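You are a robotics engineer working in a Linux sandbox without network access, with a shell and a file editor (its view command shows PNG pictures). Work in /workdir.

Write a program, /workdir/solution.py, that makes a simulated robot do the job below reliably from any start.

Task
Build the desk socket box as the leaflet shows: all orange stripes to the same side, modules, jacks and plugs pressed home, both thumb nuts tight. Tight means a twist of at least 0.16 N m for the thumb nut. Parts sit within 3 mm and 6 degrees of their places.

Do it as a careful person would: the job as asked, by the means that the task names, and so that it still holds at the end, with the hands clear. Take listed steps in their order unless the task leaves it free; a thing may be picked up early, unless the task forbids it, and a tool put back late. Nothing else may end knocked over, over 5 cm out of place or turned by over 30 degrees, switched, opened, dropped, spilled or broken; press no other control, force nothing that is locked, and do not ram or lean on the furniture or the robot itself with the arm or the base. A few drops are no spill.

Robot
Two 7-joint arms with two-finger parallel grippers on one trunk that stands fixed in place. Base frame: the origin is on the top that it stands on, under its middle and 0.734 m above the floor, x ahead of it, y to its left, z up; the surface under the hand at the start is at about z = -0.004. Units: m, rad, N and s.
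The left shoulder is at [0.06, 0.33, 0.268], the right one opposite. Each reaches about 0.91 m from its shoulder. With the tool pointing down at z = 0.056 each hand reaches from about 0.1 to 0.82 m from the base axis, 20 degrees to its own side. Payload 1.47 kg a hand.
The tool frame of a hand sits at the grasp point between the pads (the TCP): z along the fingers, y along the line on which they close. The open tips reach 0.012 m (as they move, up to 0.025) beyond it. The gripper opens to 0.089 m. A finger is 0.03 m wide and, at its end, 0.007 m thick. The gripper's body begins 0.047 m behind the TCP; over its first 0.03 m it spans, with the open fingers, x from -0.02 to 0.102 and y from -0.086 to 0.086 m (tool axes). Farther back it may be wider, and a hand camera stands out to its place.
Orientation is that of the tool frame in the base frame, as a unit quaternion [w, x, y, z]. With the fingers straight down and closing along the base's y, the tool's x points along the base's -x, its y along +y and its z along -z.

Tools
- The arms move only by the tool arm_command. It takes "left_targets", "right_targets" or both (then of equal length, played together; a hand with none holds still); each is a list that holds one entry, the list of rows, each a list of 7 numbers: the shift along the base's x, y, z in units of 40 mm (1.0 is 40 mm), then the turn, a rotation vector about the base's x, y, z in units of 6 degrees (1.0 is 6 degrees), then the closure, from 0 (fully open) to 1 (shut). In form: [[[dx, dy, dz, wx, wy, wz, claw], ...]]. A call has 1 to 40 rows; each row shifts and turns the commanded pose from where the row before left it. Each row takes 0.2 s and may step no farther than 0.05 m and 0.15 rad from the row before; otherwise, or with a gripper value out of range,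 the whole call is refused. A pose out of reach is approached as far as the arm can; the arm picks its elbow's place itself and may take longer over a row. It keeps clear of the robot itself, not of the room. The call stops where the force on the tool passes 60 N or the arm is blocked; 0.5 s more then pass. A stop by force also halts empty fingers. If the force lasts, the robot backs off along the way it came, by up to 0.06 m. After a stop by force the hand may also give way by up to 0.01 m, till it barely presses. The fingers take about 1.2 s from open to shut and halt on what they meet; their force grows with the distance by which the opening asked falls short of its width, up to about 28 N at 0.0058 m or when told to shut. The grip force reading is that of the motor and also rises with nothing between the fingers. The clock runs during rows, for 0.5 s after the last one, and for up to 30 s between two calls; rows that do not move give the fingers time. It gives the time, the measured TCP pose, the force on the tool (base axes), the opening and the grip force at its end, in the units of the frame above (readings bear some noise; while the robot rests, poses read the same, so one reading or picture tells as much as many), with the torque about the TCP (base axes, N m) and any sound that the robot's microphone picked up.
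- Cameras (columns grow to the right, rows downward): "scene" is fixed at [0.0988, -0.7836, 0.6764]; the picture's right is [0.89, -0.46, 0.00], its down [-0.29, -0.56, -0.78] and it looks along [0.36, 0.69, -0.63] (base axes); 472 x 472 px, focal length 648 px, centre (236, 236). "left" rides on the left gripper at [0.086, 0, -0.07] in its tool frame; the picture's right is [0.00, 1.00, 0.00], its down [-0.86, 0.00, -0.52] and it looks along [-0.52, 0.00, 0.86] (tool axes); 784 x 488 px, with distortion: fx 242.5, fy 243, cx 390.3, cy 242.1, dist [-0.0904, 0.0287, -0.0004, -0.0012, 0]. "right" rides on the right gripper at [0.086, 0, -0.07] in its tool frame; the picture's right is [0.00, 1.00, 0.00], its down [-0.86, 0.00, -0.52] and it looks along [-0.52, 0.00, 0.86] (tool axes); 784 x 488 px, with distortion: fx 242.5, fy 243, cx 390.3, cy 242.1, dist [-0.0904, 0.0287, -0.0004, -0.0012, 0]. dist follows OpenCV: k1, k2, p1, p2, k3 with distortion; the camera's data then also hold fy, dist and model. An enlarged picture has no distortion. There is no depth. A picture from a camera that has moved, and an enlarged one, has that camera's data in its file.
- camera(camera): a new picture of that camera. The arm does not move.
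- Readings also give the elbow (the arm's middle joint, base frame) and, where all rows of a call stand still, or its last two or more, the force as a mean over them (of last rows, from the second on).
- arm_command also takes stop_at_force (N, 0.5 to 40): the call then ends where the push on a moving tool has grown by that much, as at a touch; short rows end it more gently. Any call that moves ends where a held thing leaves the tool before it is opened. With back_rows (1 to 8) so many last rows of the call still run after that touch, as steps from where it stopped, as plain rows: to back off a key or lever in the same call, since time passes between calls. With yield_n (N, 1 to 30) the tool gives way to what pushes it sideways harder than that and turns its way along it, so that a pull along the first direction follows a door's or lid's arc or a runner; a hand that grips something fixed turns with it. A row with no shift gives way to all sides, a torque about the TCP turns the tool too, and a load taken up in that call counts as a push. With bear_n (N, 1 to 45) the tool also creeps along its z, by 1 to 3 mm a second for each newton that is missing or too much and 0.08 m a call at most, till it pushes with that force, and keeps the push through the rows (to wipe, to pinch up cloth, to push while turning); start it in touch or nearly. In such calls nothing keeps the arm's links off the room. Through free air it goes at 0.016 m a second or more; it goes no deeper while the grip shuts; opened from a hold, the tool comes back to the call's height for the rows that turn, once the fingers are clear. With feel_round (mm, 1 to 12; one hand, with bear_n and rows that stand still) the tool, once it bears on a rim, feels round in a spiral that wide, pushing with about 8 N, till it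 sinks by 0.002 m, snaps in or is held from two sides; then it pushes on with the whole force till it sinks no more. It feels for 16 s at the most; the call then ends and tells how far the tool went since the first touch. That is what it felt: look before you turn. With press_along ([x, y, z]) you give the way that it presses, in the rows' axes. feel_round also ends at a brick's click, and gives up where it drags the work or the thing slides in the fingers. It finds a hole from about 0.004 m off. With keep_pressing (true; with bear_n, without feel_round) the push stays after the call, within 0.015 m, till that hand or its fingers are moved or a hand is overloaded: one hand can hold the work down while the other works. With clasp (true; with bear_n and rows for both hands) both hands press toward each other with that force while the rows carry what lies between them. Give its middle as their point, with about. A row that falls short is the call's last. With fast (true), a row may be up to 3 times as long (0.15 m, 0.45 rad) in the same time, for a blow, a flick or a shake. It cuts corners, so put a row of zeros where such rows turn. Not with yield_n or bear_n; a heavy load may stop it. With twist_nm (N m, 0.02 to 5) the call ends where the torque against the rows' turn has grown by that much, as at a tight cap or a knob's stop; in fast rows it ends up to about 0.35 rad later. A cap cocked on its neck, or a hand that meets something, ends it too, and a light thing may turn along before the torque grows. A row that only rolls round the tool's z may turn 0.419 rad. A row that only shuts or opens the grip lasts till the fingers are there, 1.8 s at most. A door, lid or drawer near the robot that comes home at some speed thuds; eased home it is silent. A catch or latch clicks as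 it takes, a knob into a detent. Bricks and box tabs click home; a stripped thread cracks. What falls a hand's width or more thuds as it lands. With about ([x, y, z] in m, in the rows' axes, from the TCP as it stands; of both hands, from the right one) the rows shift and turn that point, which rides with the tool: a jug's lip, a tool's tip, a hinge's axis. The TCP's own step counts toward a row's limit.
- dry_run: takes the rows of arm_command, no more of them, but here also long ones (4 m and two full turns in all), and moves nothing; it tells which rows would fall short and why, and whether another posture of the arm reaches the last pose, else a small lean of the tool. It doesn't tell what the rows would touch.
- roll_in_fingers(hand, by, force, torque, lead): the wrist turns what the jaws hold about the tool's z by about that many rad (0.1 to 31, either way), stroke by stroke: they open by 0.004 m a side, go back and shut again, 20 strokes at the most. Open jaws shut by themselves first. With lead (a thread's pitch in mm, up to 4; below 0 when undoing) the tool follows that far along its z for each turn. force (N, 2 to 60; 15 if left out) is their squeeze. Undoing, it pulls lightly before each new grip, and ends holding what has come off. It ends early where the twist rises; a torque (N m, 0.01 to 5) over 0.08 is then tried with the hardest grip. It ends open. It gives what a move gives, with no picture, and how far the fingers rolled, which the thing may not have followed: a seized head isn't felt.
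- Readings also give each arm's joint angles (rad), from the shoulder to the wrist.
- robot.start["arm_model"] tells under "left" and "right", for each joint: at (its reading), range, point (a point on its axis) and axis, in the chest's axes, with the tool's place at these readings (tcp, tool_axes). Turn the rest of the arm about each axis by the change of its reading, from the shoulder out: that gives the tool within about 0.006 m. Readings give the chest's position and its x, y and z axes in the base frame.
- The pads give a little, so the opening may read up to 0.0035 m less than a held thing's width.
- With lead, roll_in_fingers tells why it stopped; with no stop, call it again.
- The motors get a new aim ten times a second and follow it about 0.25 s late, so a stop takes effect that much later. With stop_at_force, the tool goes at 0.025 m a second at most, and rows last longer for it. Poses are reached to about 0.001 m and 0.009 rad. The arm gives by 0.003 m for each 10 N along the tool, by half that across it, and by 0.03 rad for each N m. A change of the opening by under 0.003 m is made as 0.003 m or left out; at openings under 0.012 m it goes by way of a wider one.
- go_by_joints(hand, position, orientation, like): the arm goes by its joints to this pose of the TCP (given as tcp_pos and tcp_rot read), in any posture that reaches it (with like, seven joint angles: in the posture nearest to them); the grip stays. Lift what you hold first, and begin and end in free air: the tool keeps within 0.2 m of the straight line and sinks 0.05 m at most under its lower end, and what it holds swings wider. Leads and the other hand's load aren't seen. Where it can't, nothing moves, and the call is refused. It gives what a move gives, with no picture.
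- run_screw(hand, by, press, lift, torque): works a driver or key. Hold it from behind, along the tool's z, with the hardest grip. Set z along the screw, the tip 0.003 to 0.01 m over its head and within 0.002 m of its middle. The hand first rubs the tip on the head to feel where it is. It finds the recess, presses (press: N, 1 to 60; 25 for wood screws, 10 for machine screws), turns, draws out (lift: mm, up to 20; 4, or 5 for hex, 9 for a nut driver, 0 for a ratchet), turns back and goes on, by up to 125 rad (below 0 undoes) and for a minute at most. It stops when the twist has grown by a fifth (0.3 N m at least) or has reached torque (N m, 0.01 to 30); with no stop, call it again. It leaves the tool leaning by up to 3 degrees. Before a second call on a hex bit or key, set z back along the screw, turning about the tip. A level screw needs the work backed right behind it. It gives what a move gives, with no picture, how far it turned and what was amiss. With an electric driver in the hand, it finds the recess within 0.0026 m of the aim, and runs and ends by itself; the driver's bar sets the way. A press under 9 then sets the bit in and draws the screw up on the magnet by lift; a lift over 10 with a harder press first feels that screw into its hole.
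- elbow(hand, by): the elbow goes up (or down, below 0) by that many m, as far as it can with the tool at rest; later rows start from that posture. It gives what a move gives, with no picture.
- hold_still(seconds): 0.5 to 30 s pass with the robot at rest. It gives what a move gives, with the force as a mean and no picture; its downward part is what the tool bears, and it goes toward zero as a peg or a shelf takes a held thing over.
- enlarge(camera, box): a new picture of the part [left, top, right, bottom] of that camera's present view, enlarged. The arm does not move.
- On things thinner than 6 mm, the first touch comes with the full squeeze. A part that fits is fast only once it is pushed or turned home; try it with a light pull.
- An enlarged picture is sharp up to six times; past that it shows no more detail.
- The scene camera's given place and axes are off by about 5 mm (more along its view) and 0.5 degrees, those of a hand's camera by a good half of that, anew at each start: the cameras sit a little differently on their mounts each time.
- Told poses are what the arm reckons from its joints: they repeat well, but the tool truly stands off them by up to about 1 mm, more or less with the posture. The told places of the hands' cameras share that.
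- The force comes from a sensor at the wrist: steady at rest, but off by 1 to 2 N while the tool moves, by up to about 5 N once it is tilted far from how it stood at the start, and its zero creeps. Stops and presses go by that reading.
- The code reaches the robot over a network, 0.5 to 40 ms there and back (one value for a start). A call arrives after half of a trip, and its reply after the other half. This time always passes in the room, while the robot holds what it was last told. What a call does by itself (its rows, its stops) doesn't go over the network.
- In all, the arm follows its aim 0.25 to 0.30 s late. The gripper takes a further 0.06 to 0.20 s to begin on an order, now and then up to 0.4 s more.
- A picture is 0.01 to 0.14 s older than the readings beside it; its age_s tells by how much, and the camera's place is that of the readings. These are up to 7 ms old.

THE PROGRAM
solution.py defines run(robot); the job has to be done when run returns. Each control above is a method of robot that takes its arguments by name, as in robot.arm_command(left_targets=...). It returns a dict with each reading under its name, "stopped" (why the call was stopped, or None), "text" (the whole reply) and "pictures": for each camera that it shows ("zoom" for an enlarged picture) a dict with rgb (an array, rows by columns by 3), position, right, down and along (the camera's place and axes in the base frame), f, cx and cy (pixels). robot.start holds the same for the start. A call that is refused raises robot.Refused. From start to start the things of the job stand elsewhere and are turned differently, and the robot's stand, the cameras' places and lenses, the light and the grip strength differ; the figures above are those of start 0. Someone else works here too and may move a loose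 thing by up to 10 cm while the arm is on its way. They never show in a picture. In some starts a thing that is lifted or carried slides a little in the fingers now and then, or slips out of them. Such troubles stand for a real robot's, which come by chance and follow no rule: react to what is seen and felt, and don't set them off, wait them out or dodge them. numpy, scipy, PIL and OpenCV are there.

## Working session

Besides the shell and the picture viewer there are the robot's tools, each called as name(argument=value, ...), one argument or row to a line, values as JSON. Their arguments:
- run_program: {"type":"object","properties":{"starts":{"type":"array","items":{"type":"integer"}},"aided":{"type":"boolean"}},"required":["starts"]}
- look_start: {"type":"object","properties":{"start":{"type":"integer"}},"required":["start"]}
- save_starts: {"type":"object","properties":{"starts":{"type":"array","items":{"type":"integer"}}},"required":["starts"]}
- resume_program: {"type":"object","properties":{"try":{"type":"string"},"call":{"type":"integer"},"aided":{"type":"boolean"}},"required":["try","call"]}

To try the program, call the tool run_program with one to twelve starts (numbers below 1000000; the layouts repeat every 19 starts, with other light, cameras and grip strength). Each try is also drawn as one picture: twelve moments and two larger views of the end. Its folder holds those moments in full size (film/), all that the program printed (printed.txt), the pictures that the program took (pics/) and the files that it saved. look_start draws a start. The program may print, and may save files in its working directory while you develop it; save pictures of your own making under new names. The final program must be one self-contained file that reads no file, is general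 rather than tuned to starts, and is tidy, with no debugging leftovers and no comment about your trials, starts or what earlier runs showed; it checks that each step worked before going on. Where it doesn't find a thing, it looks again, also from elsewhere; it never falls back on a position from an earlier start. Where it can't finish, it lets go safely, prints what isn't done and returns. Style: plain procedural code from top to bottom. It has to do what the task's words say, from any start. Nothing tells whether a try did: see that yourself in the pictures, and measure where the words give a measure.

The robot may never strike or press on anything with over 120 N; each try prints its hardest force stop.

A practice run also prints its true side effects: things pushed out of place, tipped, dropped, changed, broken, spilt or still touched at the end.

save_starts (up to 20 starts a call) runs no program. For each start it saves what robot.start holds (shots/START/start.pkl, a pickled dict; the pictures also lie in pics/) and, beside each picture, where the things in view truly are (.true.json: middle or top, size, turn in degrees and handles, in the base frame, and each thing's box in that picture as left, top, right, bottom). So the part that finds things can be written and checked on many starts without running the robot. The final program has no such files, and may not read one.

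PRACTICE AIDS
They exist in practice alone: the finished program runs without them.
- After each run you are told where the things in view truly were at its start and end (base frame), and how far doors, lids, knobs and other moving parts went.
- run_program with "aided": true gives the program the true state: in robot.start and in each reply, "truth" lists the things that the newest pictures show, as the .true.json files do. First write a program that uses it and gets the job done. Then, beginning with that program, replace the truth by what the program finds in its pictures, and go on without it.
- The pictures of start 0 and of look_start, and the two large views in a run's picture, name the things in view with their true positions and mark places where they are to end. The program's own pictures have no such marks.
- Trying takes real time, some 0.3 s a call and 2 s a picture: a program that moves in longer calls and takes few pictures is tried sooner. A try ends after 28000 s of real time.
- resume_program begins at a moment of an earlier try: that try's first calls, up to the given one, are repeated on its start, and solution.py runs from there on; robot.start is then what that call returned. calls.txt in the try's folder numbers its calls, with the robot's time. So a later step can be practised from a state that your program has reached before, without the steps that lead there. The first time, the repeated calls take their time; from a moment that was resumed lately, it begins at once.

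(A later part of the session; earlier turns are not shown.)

run_program(
  starts=[165,166,167,168,169,170,171,172,173,174,175,176],
)

```text
start 165: the program ran to its end; ended at 1648 s after 941 calls; force stops 1, the hardest at 60 N; side effects: none; picture: runs/056_start165/film.png
truly, at the start (base frame, m): socket housing middle [0.321, -0.001, 0.023], turned -85.0 degrees; end cap middle [0.306, -0.243, 0.016], turned 166.0 degrees; end cap middle [0.44, -0.457, 0.016], turned -90.0 degrees; switch module middle [0.128, 0.108, 0.014], turned -37.0 degrees; socket module middle [0.429, 0.35, 0.012], turned -137.0 degrees; socket module middle [0.248, 0.317, 0.012], turned 53.0 degrees; charging module middle [0.567, 0.342, 0.012], turned 116.0 degrees; data module middle [0.33, 0.389, 0.012], turned 171.0 degrees; phone module middle [0.246, 0.468, 0.012], turned 158.0 degrees; network jack middle [0.215, 0.246, 0.004], turned -69.0 degrees; network jack middle [0.315, 0.285, 0.004], turned -165.0 degrees; network jack middle [0.166, 0.031, 0.004], turned -133.0 degrees; network jack middle [0.36, 0.24, 0.004], turned -70.0 degrees; tablet charger middle [0.101, -0.141, 0.009], turned 42.0 degrees; power adaptor middle [0.401, -0.122, 0.014], turned -25.0 degrees; stick light middle [0.464, -0.36, 0.035], turned -80.0 degrees
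truly, at the end (base frame, m): socket housing middle [0.317, -0.001, 0.023], turned -85.0 degrees; end cap middle [0.304, 0.165, 0.022], turned 95.0 degrees; end cap middle [0.331, -0.167, 0.022], turned -86.0 degrees; switch module middle [0.308, 0.119, 0.036], turned -85.0 degrees; socket module middle [0.312, 0.071, 0.034], turned -85.0 degrees; socket module middle [0.316, 0.023, 0.034], turned -85.0 degrees; charging module middle [0.319, -0.025, 0.034], turned -85.0 degrees; data module middle [0.323, -0.072, 0.034], turned -85.0 degrees; phone module middle [0.327, -0.12, 0.034], turned -85.0 degrees; network jack middle [0.324, -0.062, 0.047], turned 94.0 degrees; network jack middle [0.326, -0.083, 0.047], turned -85.0 degrees; network jack middle [0.328, -0.11, 0.047], turned 94.0 degrees; network jack middle [0.33, -0.131, 0.047], turned -86.0 degrees; tablet charger middle [0.314, 0.071, 0.062], turned 95.0 degrees; power adaptor middle [0.318, 0.023, 0.066], turned 95.0 degrees; stick light middle [0.327, -0.024, 0.064], turned -85.0 degrees
At the data module: the data module isn't where it was
At the adaptor: the adaptor isn't where it was
At the adaptor: the adaptor needs another grasp
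At the adaptor: the adaptor isn't where it was
The socket box is built.

start 166: the program ran to its end; ended at 1641 s after 971 calls; force stops 0; side effects: none; picture: runs/056_start166/film.png
truly, at the start (base frame, m): socket housing middle [0.191, -0.153, 0.02], turned -99.0 degrees; end cap middle [0.303, -0.307, 0.013], turned 89.0 degrees; end cap middle [0.407, -0.622, 0.013], turned 129.0 degrees; switch module middle [0.583, 0.144, 0.011], turned 30.0 degrees; socket module middle [0.207, 0.122, 0.009], turned -176.0 degrees; socket module middle [0.305, 0.307, 0.009], turned 123.0 degrees; charging module middle [0.342, 0.054, 0.009], turned 104.0 degrees; data module middle [0.447, 0.062, 0.009], turned 132.0 degrees; phone module middle [0.321, 0.173, 0.009], turned 130.0 degrees; network jack middle [0.338, -0.19, 0.002], turned -89.0 degrees; network jack middle [0.452, 0.187, 0.002], turned -174.0 degrees; network jack middle [0.41, -0.184, 0.002], turned -153.0 degrees; network jack middle [0.342, -0.143, 0.002], turned -92.0 degrees; tablet charger middle [0.208, -0.467, 0.006], turned -111.0 degrees; power adaptor middle [0.297, -0.433, 0.013], turned -138.0 degrees; stick light middle [0.405, -0.523, 0.032], turned -83.0 degrees
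truly, at the end (base frame, m): socket housing middle [0.271, -0.093, 0.02], turned -76.0 degrees; end cap middle [0.229, 0.068, 0.019], turned 105.0 degrees; end cap middle [0.312, -0.254, 0.019], turned -75.0 degrees; switch module middle [0.241, 0.023, 0.033], turned -76.0 degrees; socket module middle [0.253, -0.023, 0.032], turned -76.0 degrees; socket module middle [0.265, -0.07, 0.032], turned -76.0 degrees; charging module middle [0.277, -0.116, 0.032], turned -76.0 degrees; data module middle [0.289, -0.163, 0.032], turned -76.0 degrees; phone module middle [0.301, -0.209, 0.032], turned -76.0 degrees; network jack middle [0.288, -0.152, 0.045], turned 104.0 degrees; network jack middle [0.293, -0.173, 0.045], turned 105.0 degrees; network jack middle [0.3, -0.199, 0.045], turned -76.0 degrees; network jack middle [0.305, -0.219, 0.045], turned -76.0 degrees; tablet charger middle [0.255, -0.023, 0.059], turned -76.0 degrees; power adaptor middle [0.267, -0.07, 0.063], turned -76.0 degrees; stick light middle [0.284, -0.114, 0.061], turned 105.0 degrees
At the switch module: the thumb nut isn't what it seemed
The socket box is built.

start 167: the program ran to its end; ended at 1464 s after 620 calls; force stops 0; side effects: none; picture: runs/056_start167/film.png
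truly, at the start (base frame, m): socket housing middle [0.354, -0.03, 0.021], turned 102.0 degrees; end cap middle [0.362, -0.341, 0.014], turned -162.0 degrees; end cap middle [0.554, -0.332, 0.014], turned 18.0 degrees; switch module middle [0.429, 0.494, 0.012], turned 172.0 degrees; socket module middle [0.359, 0.293, 0.01], turned -157.0 degrees; socket module middle [0.441, 0.0, 0.01], turned 119.0 degrees; charging module middle [0.445, 0.111, 0.01], turned -66.0 degrees; data module middle [0.541, 0.286, 0.01], turned 59.0 degrees; phone module middle [0.227, 0.327, 0.01], turned 86.0 degrees; network jack middle [0.359, 0.221, 0.003], turned 30.0 degrees; network jack middle [0.153, 0.195, 0.003], turned 101.0 degrees; network jack middle [0.492, -0.064, 0.003], turned 46.0 degrees; network jack middle [0.481, 0.223, 0.003], turned 139.0 degrees; tablet charger middle [0.199, -0.309, 0.007], turned -19.0 degrees; power adaptor middle [0.261, -0.514, 0.009], turned 25.0 degrees; stick light middle [0.489, -0.381, 0.033], turned -83.0 degrees
truly, at the end (base frame, m): socket housing middle [0.357, -0.03, 0.021], turned 103.0 degrees; end cap middle [0.362, -0.341, 0.014], turned -162.0 degrees; end cap middle [0.554, -0.332, 0.014], turned 18.0 degrees; switch module middle [0.384, -0.147, 0.034], turned 103.0 degrees; socket module middle [0.373, -0.1, 0.032], turned 103.0 degrees; socket module middle [0.362, -0.054, 0.032], turned 103.0 degrees; charging module middle [0.351, -0.007, 0.032], turned 103.0 degrees; data module middle [0.341, 0.04, 0.032], turned 103.0 degrees; phone module middle [0.33, 0.087, 0.032], turned 103.0 degrees; network jack middle [0.359, 0.221, 0.003], turned 30.0 degrees; network jack middle [0.153, 0.195, 0.003], turned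 101.0 degrees; network jack middle [0.492, -0.064, 0.003], turned 46.0 degrees; network jack middle [0.481, 0.223, 0.003], turned 139.0 degrees; tablet charger middle [0.199, -0.309, 0.007], turned -19.0 degrees; power adaptor middle [0.261, -0.514, 0.009], turned 25.0 degrees; stick light middle [0.489, -0.381, 0.033], turned -83.0 degrees
At the switch module: the switch module isn't where it was
At the switch module: the switch module isn't home
At the switch module: the switch module isn't what it seemed
At the white socket module: the switch module hangs on to something
At the white socket module: the white socket module slipped out of the fingers
At the charging module: the switch module isn't where it was
At the switch module: the switch module hangs on to something
At the switch module: found no way to press the switch module
At the switch module: found no way to carry the switch module
At the switch module: the switch module isn't what it seemed
At the switch module: the switch module isn't what it seemed
At the switch module: the switch module isn't what it seemed
At the switch module: the switch module hangs on to something
At the switch module: the switch module isn't what it seemed
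At the switch module: the switch module hangs on to something
At the switch module: the switch module isn't what it seemed
At the switch module: the switch module isn't what it seemed
At the switch module: the switch module isn't what it seemed
Not done: switch module, yellow jack, green jack, purple jack, red jack, end cap, end cap, thumb nut, thumb nut, charger, adaptor, stick light

start 168: the program ran to its end; ended at 1566 s after 957 calls; force stops 0; side effects: none; picture: runs/056_start168/film.png
truly, at the start (base frame, m): socket housing middle [0.315, -0.078, 0.026], turned -75.0 degrees; end cap middle [0.399, -0.468, 0.019], turned -53.0 degrees; end cap middle [0.368, -0.372, 0.019], turned -30.0 degrees; switch module middle [0.391, 0.407, 0.017], turned -44.0 degrees; socket module middle [0.484, 0.208, 0.015], turned 82.0 degrees; socket module middle [0.105, -0.073, 0.015], turned -143.0 degrees; charging module middle [0.394, 0.075, 0.015], turned -64.0 degrees; data module middle [0.159, 0.138, 0.015], turned 69.0 degrees; phone module middle [0.176, -0.017, 0.015], turned -16.0 degrees; network jack middle [0.14, -0.254, 0.007], turned -47.0 degrees; network jack middle [0.237, 0.241, 0.007], turned 162.0 degrees; network jack middle [0.422, -0.151, 0.007], turned 165.0 degrees; network jack middle [0.349, 0.245, 0.007], turned -24.0 degrees; tablet charger middle [0.175, -0.139, 0.012], turned 102.0 degrees; power adaptor middle [0.304, -0.555, 0.014], turned 71.0 degrees; stick light middle [0.493, -0.405, 0.038], turned -77.0 degrees
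truly, at the end (base frame, m): socket housing middle [0.314, -0.08, 0.026], turned -76.0 degrees; end cap middle [0.355, -0.242, 0.025], turned -74.0 degrees; end cap middle [0.273, 0.081, 0.025], turned 104.0 degrees; switch module middle [0.284, 0.036, 0.039], turned -76.0 degrees; socket module middle [0.296, -0.01, 0.037], turned -76.0 degrees; socket module middle [0.308, -0.057, 0.037], turned -76.0 degrees; charging module middle [0.32, -0.103, 0.037], turned -76.0 degrees; data module middle [0.332, -0.15, 0.037], turned -76.0 degrees; phone module middle [0.344, -0.196, 0.037], turned -76.0 degrees; network jack middle [0.331, -0.139, 0.05], turned 105.0 degrees; network jack middle [0.337, -0.159, 0.05], turned 105.0 degrees; network jack middle [0.343, -0.186, 0.05], turned 104.0 degrees; network jack middle [0.348, -0.206, 0.05], turned 104.0 degrees; tablet charger middle [0.298, -0.01, 0.065], turned 104.0 degrees; power adaptor middle [0.31, -0.056, 0.069], turned -76.0 degrees; stick light middle [0.328, -0.101, 0.067], turned -75.0 degrees
At the red socket module: the red socket module slipped out of the fingers
At the charger: the charger slipped out of the fingers
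The socket box is built.

start 169: the program ran to its end; ended at 1508 s after 916 calls; force stops 0; side effects: none; picture: runs/056_start169/film.png
truly, at the start (base frame, m): socket housing middle [0.299, 0.056, 0.019], turned -102.0 degrees; end cap middle [0.205, 0.187, 0.012], turned -103.0 degrees; end cap middle [0.26, -0.191, 0.012], turned -113.0 degrees; switch module middle [0.494, 0.351, 0.009], turned -108.0 degrees; socket module middle [0.115, 0.179, 0.008], turned 141.0 degrees; socket module middle [0.399, 0.369, 0.008], turned -24.0 degrees; charging module middle [0.192, 0.419, 0.008], turned -87.0 degrees; data module middle [0.457, 0.478, 0.008], turned 61.0 degrees; phone module middle [0.438, 0.2, 0.008], turned -8.0 degrees; network jack middle [0.382, 0.291, 0.0], turned -127.0 degrees; network jack middle [0.348, 0.394, 0.0], turned -63.0 degrees; network jack middle [0.384, -0.085, 0.0], turned 8.0 degrees; network jack middle [0.569, 0.27, 0.0], turned 166.0 degrees; tablet charger middle [0.117, -0.147, 0.005], turned -149.0 degrees; power adaptor middle [0.413, -0.344, 0.007], turned -176.0 degrees; stick light middle [0.315, -0.302, 0.03], turned -104.0 degrees
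truly, at the end (base frame, m): socket housing middle [0.298, 0.049, 0.019], turned -102.0 degrees; end cap middle [0.334, 0.212, 0.018], turned 77.0 degrees; end cap middle [0.264, -0.113, 0.018], turned -102.0 degrees; switch module middle [0.324, 0.167, 0.031], turned -102.0 degrees; socket module middle [0.314, 0.12, 0.03], turned -102.0 degrees; socket module middle [0.303, 0.073, 0.03], turned -102.0 degrees; charging module middle [0.293, 0.026, 0.03], turned -102.0 degrees; data module middle [0.283, -0.021, 0.03], turned -102.0 degrees; phone module middle [0.273, -0.068, 0.03], turned -102.0 degrees; network jack middle [0.287, -0.011, 0.043], turned -102.0 degrees; network jack middle [0.283, -0.032, 0.043], turned -102.0 degrees; network jack middle [0.277, -0.058, 0.043], turned -102.0 degrees; network jack middle [0.273, -0.079, 0.043], turned -102.0 degrees; tablet charger middle [0.316, 0.12, 0.057], turned -102.0 degrees; power adaptor middle [0.305, 0.073, 0.061], turned -102.0 degrees; stick light middle [0.301, 0.024, 0.06], turned 78.0 degrees
At the switch module: a pose is out of the left arm's reach
At the switch module: can't make out the left fingers
At the switch module: can't make out the left fingers
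At the white socket module: can't make out the left fingers
At the white socket module: can't make out the left fingers
At the end cap: the end cap needs another grasp
The socket box is built.

start 170: the program ran to its end; ended at 1501 s after 897 calls; force stops 0; side effects: none; picture: runs/056_start170/film.png
truly, at the start (base frame, m): socket housing middle [0.357, -0.16, 0.022], turned -87.0 degrees; end cap middle [0.265, -0.466, 0.015], turned -25.0 degrees; end cap middle [0.258, -0.242, 0.015], turned -68.0 degrees; switch module middle [0.344, 0.243, 0.012], turned 17.0 degrees; socket module middle [0.482, -0.089, 0.011], turned 53.0 degrees; socket module middle [0.301, 0.157, 0.011], turned -76.0 degrees; charging module middle [0.243, 0.242, 0.011], turned 165.0 degrees; data module middle [0.436, 0.407, 0.011], turned 58.0 degrees; phone module middle [0.138, 0.078, 0.011], turned -168.0 degrees; network jack middle [0.462, 0.1, 0.003], turned 110.0 degrees; network jack middle [0.48, 0.214, 0.003], turned 87.0 degrees; network jack middle [0.466, -0.002, 0.003], turned 171.0 degrees; network jack middle [0.225, -0.107, 0.003], turned -150.0 degrees; tablet charger middle [0.662, -0.398, 0.008], turned -133.0 degrees; power adaptor middle [0.457, -0.166, 0.01], turned 19.0 degrees; stick light middle [0.501, -0.466, 0.033], turned -83.0 degrees
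truly, at the end (base frame, m): socket housing middle [0.357, -0.159, 0.022], turned -87.0 degrees; end cap middle [0.364, -0.326, 0.021], turned -86.0 degrees; end cap middle [0.35, 0.006, 0.021], turned 92.0 degrees; switch module middle [0.352, -0.04, 0.034], turned -87.0 degrees; socket module middle [0.354, -0.088, 0.033], turned -87.0 degrees; socket module middle [0.356, -0.136, 0.033], turned -87.0 degrees; charging module middle [0.358, -0.183, 0.033], turned -87.0 degrees; data module middle [0.36, -0.231, 0.033], turned -88.0 degrees; phone module middle [0.362, -0.279, 0.033], turned -87.0 degrees; network jack middle [0.362, -0.221, 0.046], turned 93.0 degrees; network jack middle [0.363, -0.242, 0.046], turned -88.0 degrees; network jack middle [0.364, -0.269, 0.046], turned 92.0 degrees; network jack middle [0.365, -0.29, 0.046], turned -87.0 degrees; tablet charger middle [0.356, -0.088, 0.06], turned -87.0 degrees; power adaptor middle [0.358, -0.135, 0.064], turned 93.0 degrees; stick light middle [0.366, -0.183, 0.063], turned 93.0 degrees
The socket box is built.

start 171: the program ran to its end; ended at 1566 s after 944 calls; force stops 0; side effects: none; picture: runs/056_start171/film.png
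truly, at the start (base frame, m): socket housing middle [0.222, -0.149, 0.023], turned -180.0 degrees; end cap middle [0.263, -0.271, 0.016], turned -37.0 degrees; end cap middle [0.339, -0.355, 0.016], turned -75.0 degrees; switch module middle [0.415, 0.382, 0.014], turned -27.0 degrees; socket module middle [0.306, -0.054, 0.012], turned 153.0 degrees; socket module middle [0.376, 0.233, 0.012], turned -103.0 degrees; charging module middle [0.319, 0.301, 0.012], turned 0.0 degrees; data module middle [0.181, 0.298, 0.012], turned 69.0 degrees; phone module middle [0.376, 0.042, 0.012], turned 166.0 degrees; network jack middle [0.275, 0.09, 0.004], turned 135.0 degrees; network jack middle [0.401, 0.297, 0.004], turned -26.0 degrees; network jack middle [0.586, -0.327, 0.004], turned -118.0 degrees; network jack middle [0.439, -0.149, 0.004], turned 30.0 degrees; tablet charger middle [0.456, -0.203, 0.009], turned 84.0 degrees; power adaptor middle [0.383, -0.042, 0.011], turned 16.0 degrees; stick light middle [0.43, -0.43, 0.035], turned -98.0 degrees
truly, at the end (base frame, m): socket housing middle [0.296, -0.135, 0.023], turned 163.0 degrees; end cap middle [0.138, -0.084, 0.022], turned 161.0 degrees; end cap middle [0.455, -0.185, 0.022], turned -18.0 degrees; switch module middle [0.411, -0.171, 0.036], turned 162.0 degrees; socket module middle [0.365, -0.156, 0.034], turned 163.0 degrees; socket module middle [0.319, -0.142, 0.034], turned 162.0 degrees; charging module middle [0.273, -0.127, 0.034], turned 163.0 degrees; data module middle [0.228, -0.113, 0.034], turned 162.0 degrees; phone module middle [0.182, -0.099, 0.034], turned 162.0 degrees; network jack middle [0.237, -0.118, 0.047], turned -18.0 degrees; network jack middle [0.217, -0.112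, 0.047], turned -18.0 degrees; network jack middle [0.191, -0.104, 0.047], turned 162.0 degrees; network jack middle [0.171, -0.097, 0.047], turned 162.0 degrees; tablet charger middle [0.365, -0.158, 0.062], turned -17.0 degrees; power adaptor middle [0.319, -0.144, 0.066], turned -18.0 degrees; stick light middle [0.271, -0.135, 0.064], turned -18.0 degrees
The socket box is built.

start 172: the program ran to its end; ended at 1494 s after 907 calls; force stops 0; side effects: none; picture: runs/056_start172/film.png
truly, at the start (base frame, m): socket housing middle [0.335, -0.025, 0.026], turned -101.0 degrees; end cap middle [0.086, -0.188, 0.019], turned -5.0 degrees; end cap middle [0.161, -0.197, 0.019], turned -3.0 degrees; switch module middle [0.293, 0.284, 0.017], turned 110.0 degrees; socket module middle [0.204, 0.065, 0.015], turned -52.0 degrees; socket module middle [0.372, 0.437, 0.015], turned -97.0 degrees; charging module middle [0.556, 0.492, 0.015], turned 1.0 degrees; data module middle [0.368, 0.245, 0.015], turned 2.0 degrees; phone module middle [0.455, 0.218, 0.015], turned -120.0 degrees; network jack middle [0.597, 0.283, 0.007], turned 143.0 degrees; network jack middle [0.503, 0.375, 0.007], turned 51.0 degrees; network jack middle [0.125, 0.004, 0.007], turned -27.0 degrees; network jack middle [0.503, 0.138, 0.007], turned -63.0 degrees; tablet charger middle [0.429, -0.076, 0.012], turned -165.0 degrees; power adaptor middle [0.277, -0.294, 0.014], turned 64.0 degrees; stick light middle [0.384, -0.334, 0.038], turned -92.0 degrees
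truly, at the end (base frame, m): socket housing middle [0.334, -0.026, 0.026], turned -101.0 degrees; end cap middle [0.303, -0.189, 0.025], turned -101.0 degrees; end cap middle [0.365, 0.137, 0.025], turned 79.0 degrees; switch module middle [0.356, 0.092, 0.039], turned -101.0 degrees; socket module middle [0.347, 0.045, 0.037], turned -101.0 degrees; socket module middle [0.338, -0.002, 0.037], turned -101.0 degrees; charging module middle [0.329, -0.05, 0.037], turned -101.0 degrees; data module middle [0.32, -0.097, 0.037], turned -101.0 degrees; phone module middle [0.311, -0.144, 0.037], turned -101.0 degrees; network jack middle [0.324, -0.087, 0.05], turned 80.0 degrees; network jack middle [0.32, -0.107, 0.05], turned 79.0 degrees; network jack middle [0.315, -0.134, 0.05], turned 79.0 degrees; network jack middle [0.311, -0.155, 0.05], turned 79.0 degrees; tablet charger middle [0.349, 0.045, 0.065], turned -101.0 degrees; power adaptor middle [0.34, -0.002, 0.069], turned 79.0 degrees; stick light middle [0.337, -0.051, 0.067], turned 79.0 degrees
The socket box is built.

start 173: the program ran to its end; ended at 1818 s after 1087 calls; force stops 3, the hardest at 99 N; side effects: none; picture: runs/056_start173/film.png
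truly, at the start (base frame, m): socket housing middle [0.328, -0.137, 0.018], turned -91.0 degrees; end cap middle [0.352, -0.448, 0.011], turned 10.0 degrees; end cap middle [0.238, -0.452, 0.011], turned 74.0 degrees; switch module middle [0.582, 0.188, 0.009], turned 153.0 degrees; socket module middle [0.425, -0.214, 0.007], turned -104.0 degrees; socket module middle [0.38, 0.114, 0.007], turned 114.0 degrees; charging module middle [0.159, 0.193, 0.007], turned -56.0 degrees; data module middle [0.192, 0.06, 0.007], turned -180.0 degrees; phone module middle [0.271, 0.273, 0.007], turned -134.0 degrees; network jack middle [0.38, 0.191, 0.0], turned -111.0 degrees; network jack middle [0.294, 0.183, 0.0], turned -156.0 degrees; network jack middle [0.434, 0.05, 0.0], turned -127.0 degrees; network jack middle [0.399, -0.016, 0.0], turned -90.0 degrees; tablet charger middle [0.448, -0.073, 0.004], turned -80.0 degrees; power adaptor middle [0.187, -0.164, 0.006], turned 113.0 degrees; stick light middle [0.503, -0.487, 0.03], turned -66.0 degrees
truly, at the end (base frame, m): socket housing middle [0.335, -0.124, 0.018], turned -95.0 degrees; end cap middle [0.35, 0.042, 0.017], turned 85.0 degrees; end cap middle [0.321, -0.289, 0.017], turned -95.0 degrees; switch module middle [0.346, -0.004, 0.031], turned -95.0 degrees; socket module middle [0.342, -0.052, 0.029], turned -95.0 degrees; socket module middle [0.337, -0.1, 0.029], turned -95.0 degrees; charging module middle [0.333, -0.148, 0.029], turned -95.0 degrees; data module middle [0.329, -0.195, 0.029], turned -95.0 degrees; phone module middle [0.325, -0.243, 0.029], turned -95.0 degrees; network jack middle [0.332, -0.185, 0.042], turned -95.0 degrees; network jack middle [0.33, -0.206, 0.042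], turned -94.0 degrees; network jack middle [0.328, -0.233, 0.042], turned 85.0 degrees; network jack middle [0.326, -0.254, 0.042], turned 85.0 degrees; tablet charger middle [0.343, -0.053, 0.057], turned 85.0 degrees; power adaptor middle [0.339, -0.1, 0.061], turned -95.0 degrees; stick light middle [0.341, -0.148, 0.059], turned 85.0 degrees
The socket box is built.

start 174: the program ran to its end; ended at 1763 s after 1011 calls; force stops 2, the hardest at 60 N; side effects: none; picture: runs/056_start174/film.png
truly, at the start (base frame, m): socket housing middle [0.325, 0.111, 0.021], turned -103.0 degrees; end cap middle [0.09, -0.016, 0.014], turned -25.0 degrees; end cap middle [0.288, -0.308, 0.014], turned -79.0 degrees; switch module middle [0.357, 0.688, 0.012], turned 175.0 degrees; socket module middle [0.185, 0.373, 0.01], turned 103.0 degrees; socket module middle [0.453, 0.357, 0.01], turned 134.0 degrees; charging module middle [0.433, 0.138, 0.01], turned 126.0 degrees; data module middle [0.29, 0.613, 0.01], turned -120.0 degrees; phone module middle [0.227, 0.248, 0.01], turned 132.0 degrees; network jack middle [0.401, 0.431, 0.002], turned -14.0 degrees; network jack middle [0.29, 0.465, 0.002], turned -28.0 degrees; network jack middle [0.428, -0.18, 0.002], turned -179.0 degrees; network jack middle [0.483, 0.202, 0.002], turned 155.0 degrees; tablet charger middle [0.214, -0.254, 0.007], turned -3.0 degrees; power adaptor middle [0.133, -0.168, 0.009], turned -155.0 degrees; stick light middle [0.347, -0.208, 0.033], turned -106.0 degrees
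truly, at the end (base frame, m): socket housing middle [0.323, 0.111, 0.021], turned -104.0 degrees; end cap middle [0.283, -0.051, 0.02], turned -106.0 degrees; end cap middle [0.363, 0.272, 0.02], turned 76.0 degrees; switch module middle [0.352, 0.227, 0.034], turned -104.0 degrees; socket module middle [0.34, 0.181, 0.032], turned -104.0 degrees; socket module middle [0.329, 0.134, 0.032], turned -104.0 degrees; charging module middle [0.317, 0.088, 0.032], turned -104.0 degrees; data module middle [0.306, 0.041, 0.032], turned -104.0 degrees; phone module middle [0.294, -0.006, 0.032], turned -104.0 degrees; network jack middle [0.31, 0.051, 0.045], turned -104.0 degrees; network jack middle [0.305, 0.03, 0.045], turned 76.0 degrees; network jack middle [0.299, 0.004, 0.045], turned 76.0 degrees; network jack middle [0.294, -0.016, 0.045], turned 76.0 degrees; tablet charger middle [0.342, 0.18, 0.06], turned -104.0 degrees; power adaptor middle [0.331, 0.134, 0.064], turned -104.0 degrees; stick light middle [0.326, 0.086, 0.062], turned 76.0 degrees
At the white socket module: the white socket module slipped out of the fingers
At the yellow jack: the yellow jack isn't where it was
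At the end cap: can't find the end cap
At the end cap: found no clear way for the right arm
At the end cap: the end cap needs another grasp
The socket box is built.

start 175: the program ran to its end; ended at 1634 s after 972 calls; force stops 0; side effects: none; picture: runs/056_start175/film.png
truly, at the start (base frame, m): socket housing middle [0.362, 0.027, 0.025], turned -100.0 degrees; end cap middle [0.21, -0.07, 0.018], turned 156.0 degrees; end cap middle [0.253, -0.337, 0.018], turned -56.0 degrees; switch module middle [0.437, 0.26, 0.016], turned 150.0 degrees; socket module middle [0.651, 0.37, 0.014], turned 136.0 degrees; socket module middle [0.201, 0.392, 0.014], turned 115.0 degrees; charging module middle [0.249, 0.109, 0.014], turned -88.0 degrees; data module middle [0.576, 0.288, 0.014], turned 23.0 degrees; phone module middle [0.335, 0.447, 0.014], turned 121.0 degrees; network jack middle [0.428, 0.36, 0.007], turned 136.0 degrees; network jack middle [0.357, 0.332, 0.007], turned -5.0 degrees; network jack middle [0.424, -0.08, 0.007], turned 162.0 degrees; network jack middle [0.471, -0.029, 0.007], turned -7.0 degrees; tablet charger middle [0.191, -0.227, 0.011], turned -17.0 degrees; power adaptor middle [0.478, -0.152, 0.013], turned -180.0 degrees; stick light middle [0.405, -0.364, 0.037], turned -102.0 degrees
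truly, at the end (base frame, m): socket housing middle [0.357, 0.028, 0.025], turned -100.0 degrees; end cap middle [0.386, 0.192, 0.024], turned 80.0 degrees; end cap middle [0.329, -0.136, 0.024], turned -99.0 degrees; switch module middle [0.378, 0.146, 0.038], turned -100.0 degrees; socket module middle [0.37, 0.099, 0.036], turned -100.0 degrees; socket module middle [0.362, 0.051, 0.036], turned -100.0 degrees; charging module middle [0.353, 0.004, 0.036], turned -100.0 degrees; data module middle [0.345, -0.043, 0.036], turned -100.0 degrees; phone module middle [0.337, -0.091, 0.036], turned -100.0 degrees; network jack middle [0.349, -0.033, 0.049], turned -100.0 degrees; network jack middle [0.345, -0.054, 0.049], turned -100.0 degrees; network jack middle [0.34, -0.081, 0.049], turned -100.0 degrees; network jack middle [0.337, -0.101, 0.049], turned -100.0 degrees; tablet charger middle [0.372, 0.099, 0.064], turned -100.0 degrees; power adaptor middle [0.364, 0.051, 0.068], turned -100.0 degrees; stick light middle [0.361, 0.003, 0.066], turned -100.0 degrees
At the charging module: the charging module isn't where it was
At the charging module: the charging module isn't where it was
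At the phone module: the phone module slipped out of the fingers
At the phone module: the phone module needs another grasp
The socket box is built.

start 176: the program ran to its end; ended at 1655 s after 971 calls; force stops 0; side effects: none; picture: runs/056_start176/film.png
truly, at the start (base frame, m): socket housing middle [0.283, -0.27, 0.023], turned -104.0 degrees; end cap middle [0.435, -0.677, 0.016], turned 21.0 degrees; end cap middle [0.21, -0.699, 0.016], turned -84.0 degrees; switch module middle [0.34, -0.024, 0.014], turned 1.0 degrees; socket module middle [0.43, -0.04, 0.012], turned -151.0 degrees; socket module middle [0.54, 0.054, 0.012], turned 75.0 degrees; charging module middle [0.175, -0.096, 0.012], turned 152.0 degrees; data module middle [0.199, 0.176, 0.012], turned 157.0 degrees; phone module middle [0.328, 0.13, 0.012], turned -153.0 degrees; network jack middle [0.207, -0.257, 0.004], turned 53.0 degrees; network jack middle [0.455, 0.048, 0.004], turned 170.0 degrees; network jack middle [0.25, -0.036, 0.004], turned -74.0 degrees; network jack middle [0.387, -0.277, 0.004], turned 53.0 degrees; tablet charger middle [0.197, -0.528, 0.009], turned -149.0 degrees; power adaptor middle [0.064, -0.544, 0.011], turned -61.0 degrees; stick light middle [0.317, -0.57, 0.035], turned -114.0 degrees
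truly, at the end (base frame, m): socket housing middle [0.317, -0.216, 0.023], turned -86.0 degrees; end cap middle [0.329, -0.383, 0.022], turned -86.0 degrees; switch module middle [0.31, -0.096, 0.036], turned -86.0 degrees; socket module middle [0.313, -0.144, 0.034], turned -86.0 degrees; socket module middle [0.316, -0.192, 0.034], turned -86.0 degrees; charging module middle [0.319, -0.24, 0.034], turned -86.0 degrees; data module middle [0.322, -0.288, 0.034], turned -86.0 degrees; phone module middle [0.325, -0.336, 0.034], turned -86.0 degrees; network jack middle [0.323, -0.277, 0.047], turned 94.0 degrees; network jack middle [0.325, -0.298, 0.047], turned 93.0 degrees; network jack middle [0.327, -0.325, 0.047], turned 94.0 degrees; network jack middle [0.328, -0.346, 0.047], turned -86.0 degrees; tablet charger middle [0.315, -0.144, 0.062], turned -86.0 degrees; power adaptor middle [0.318, -0.192, 0.066], turned -86.0 degrees; stick light middle [0.327, -0.239, 0.064], turned 94.0 degrees; thumb nut middle [0.307, -0.058, 0.049], turned 73.0 degrees
The socket box is built.
```

```bash
cd /workdir && md5sum solution.py && diff -r src src_056 && echo same && ls && wc -l src/*
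```

```text
305cc5331f6d10cba5f21133550a28af  solution.py
same
dev
final_046.py
pics
runs
shots
solution.py
src
src_037
src_042
src_043
src_046
src_050
src_052
src_056
start0
v
    16 src/00_head.py
    63 src/10_geometry.py
   125 src/20_build.py
   130 src/25_parts.py
   191 src/30_fit.py
    67 src/40_arm.py
   149 src/45_clear.py
   191 src/50_motion.py
   134 src/55_look.py
   388 src/60_find.py
   144 src/62_fallen.py
   174 src/70_plan.py
   295 src/80_handle.py
   129 src/85_nuts.py
   127 src/87_room.py
   146 src/90_job.py
  2469 total
```

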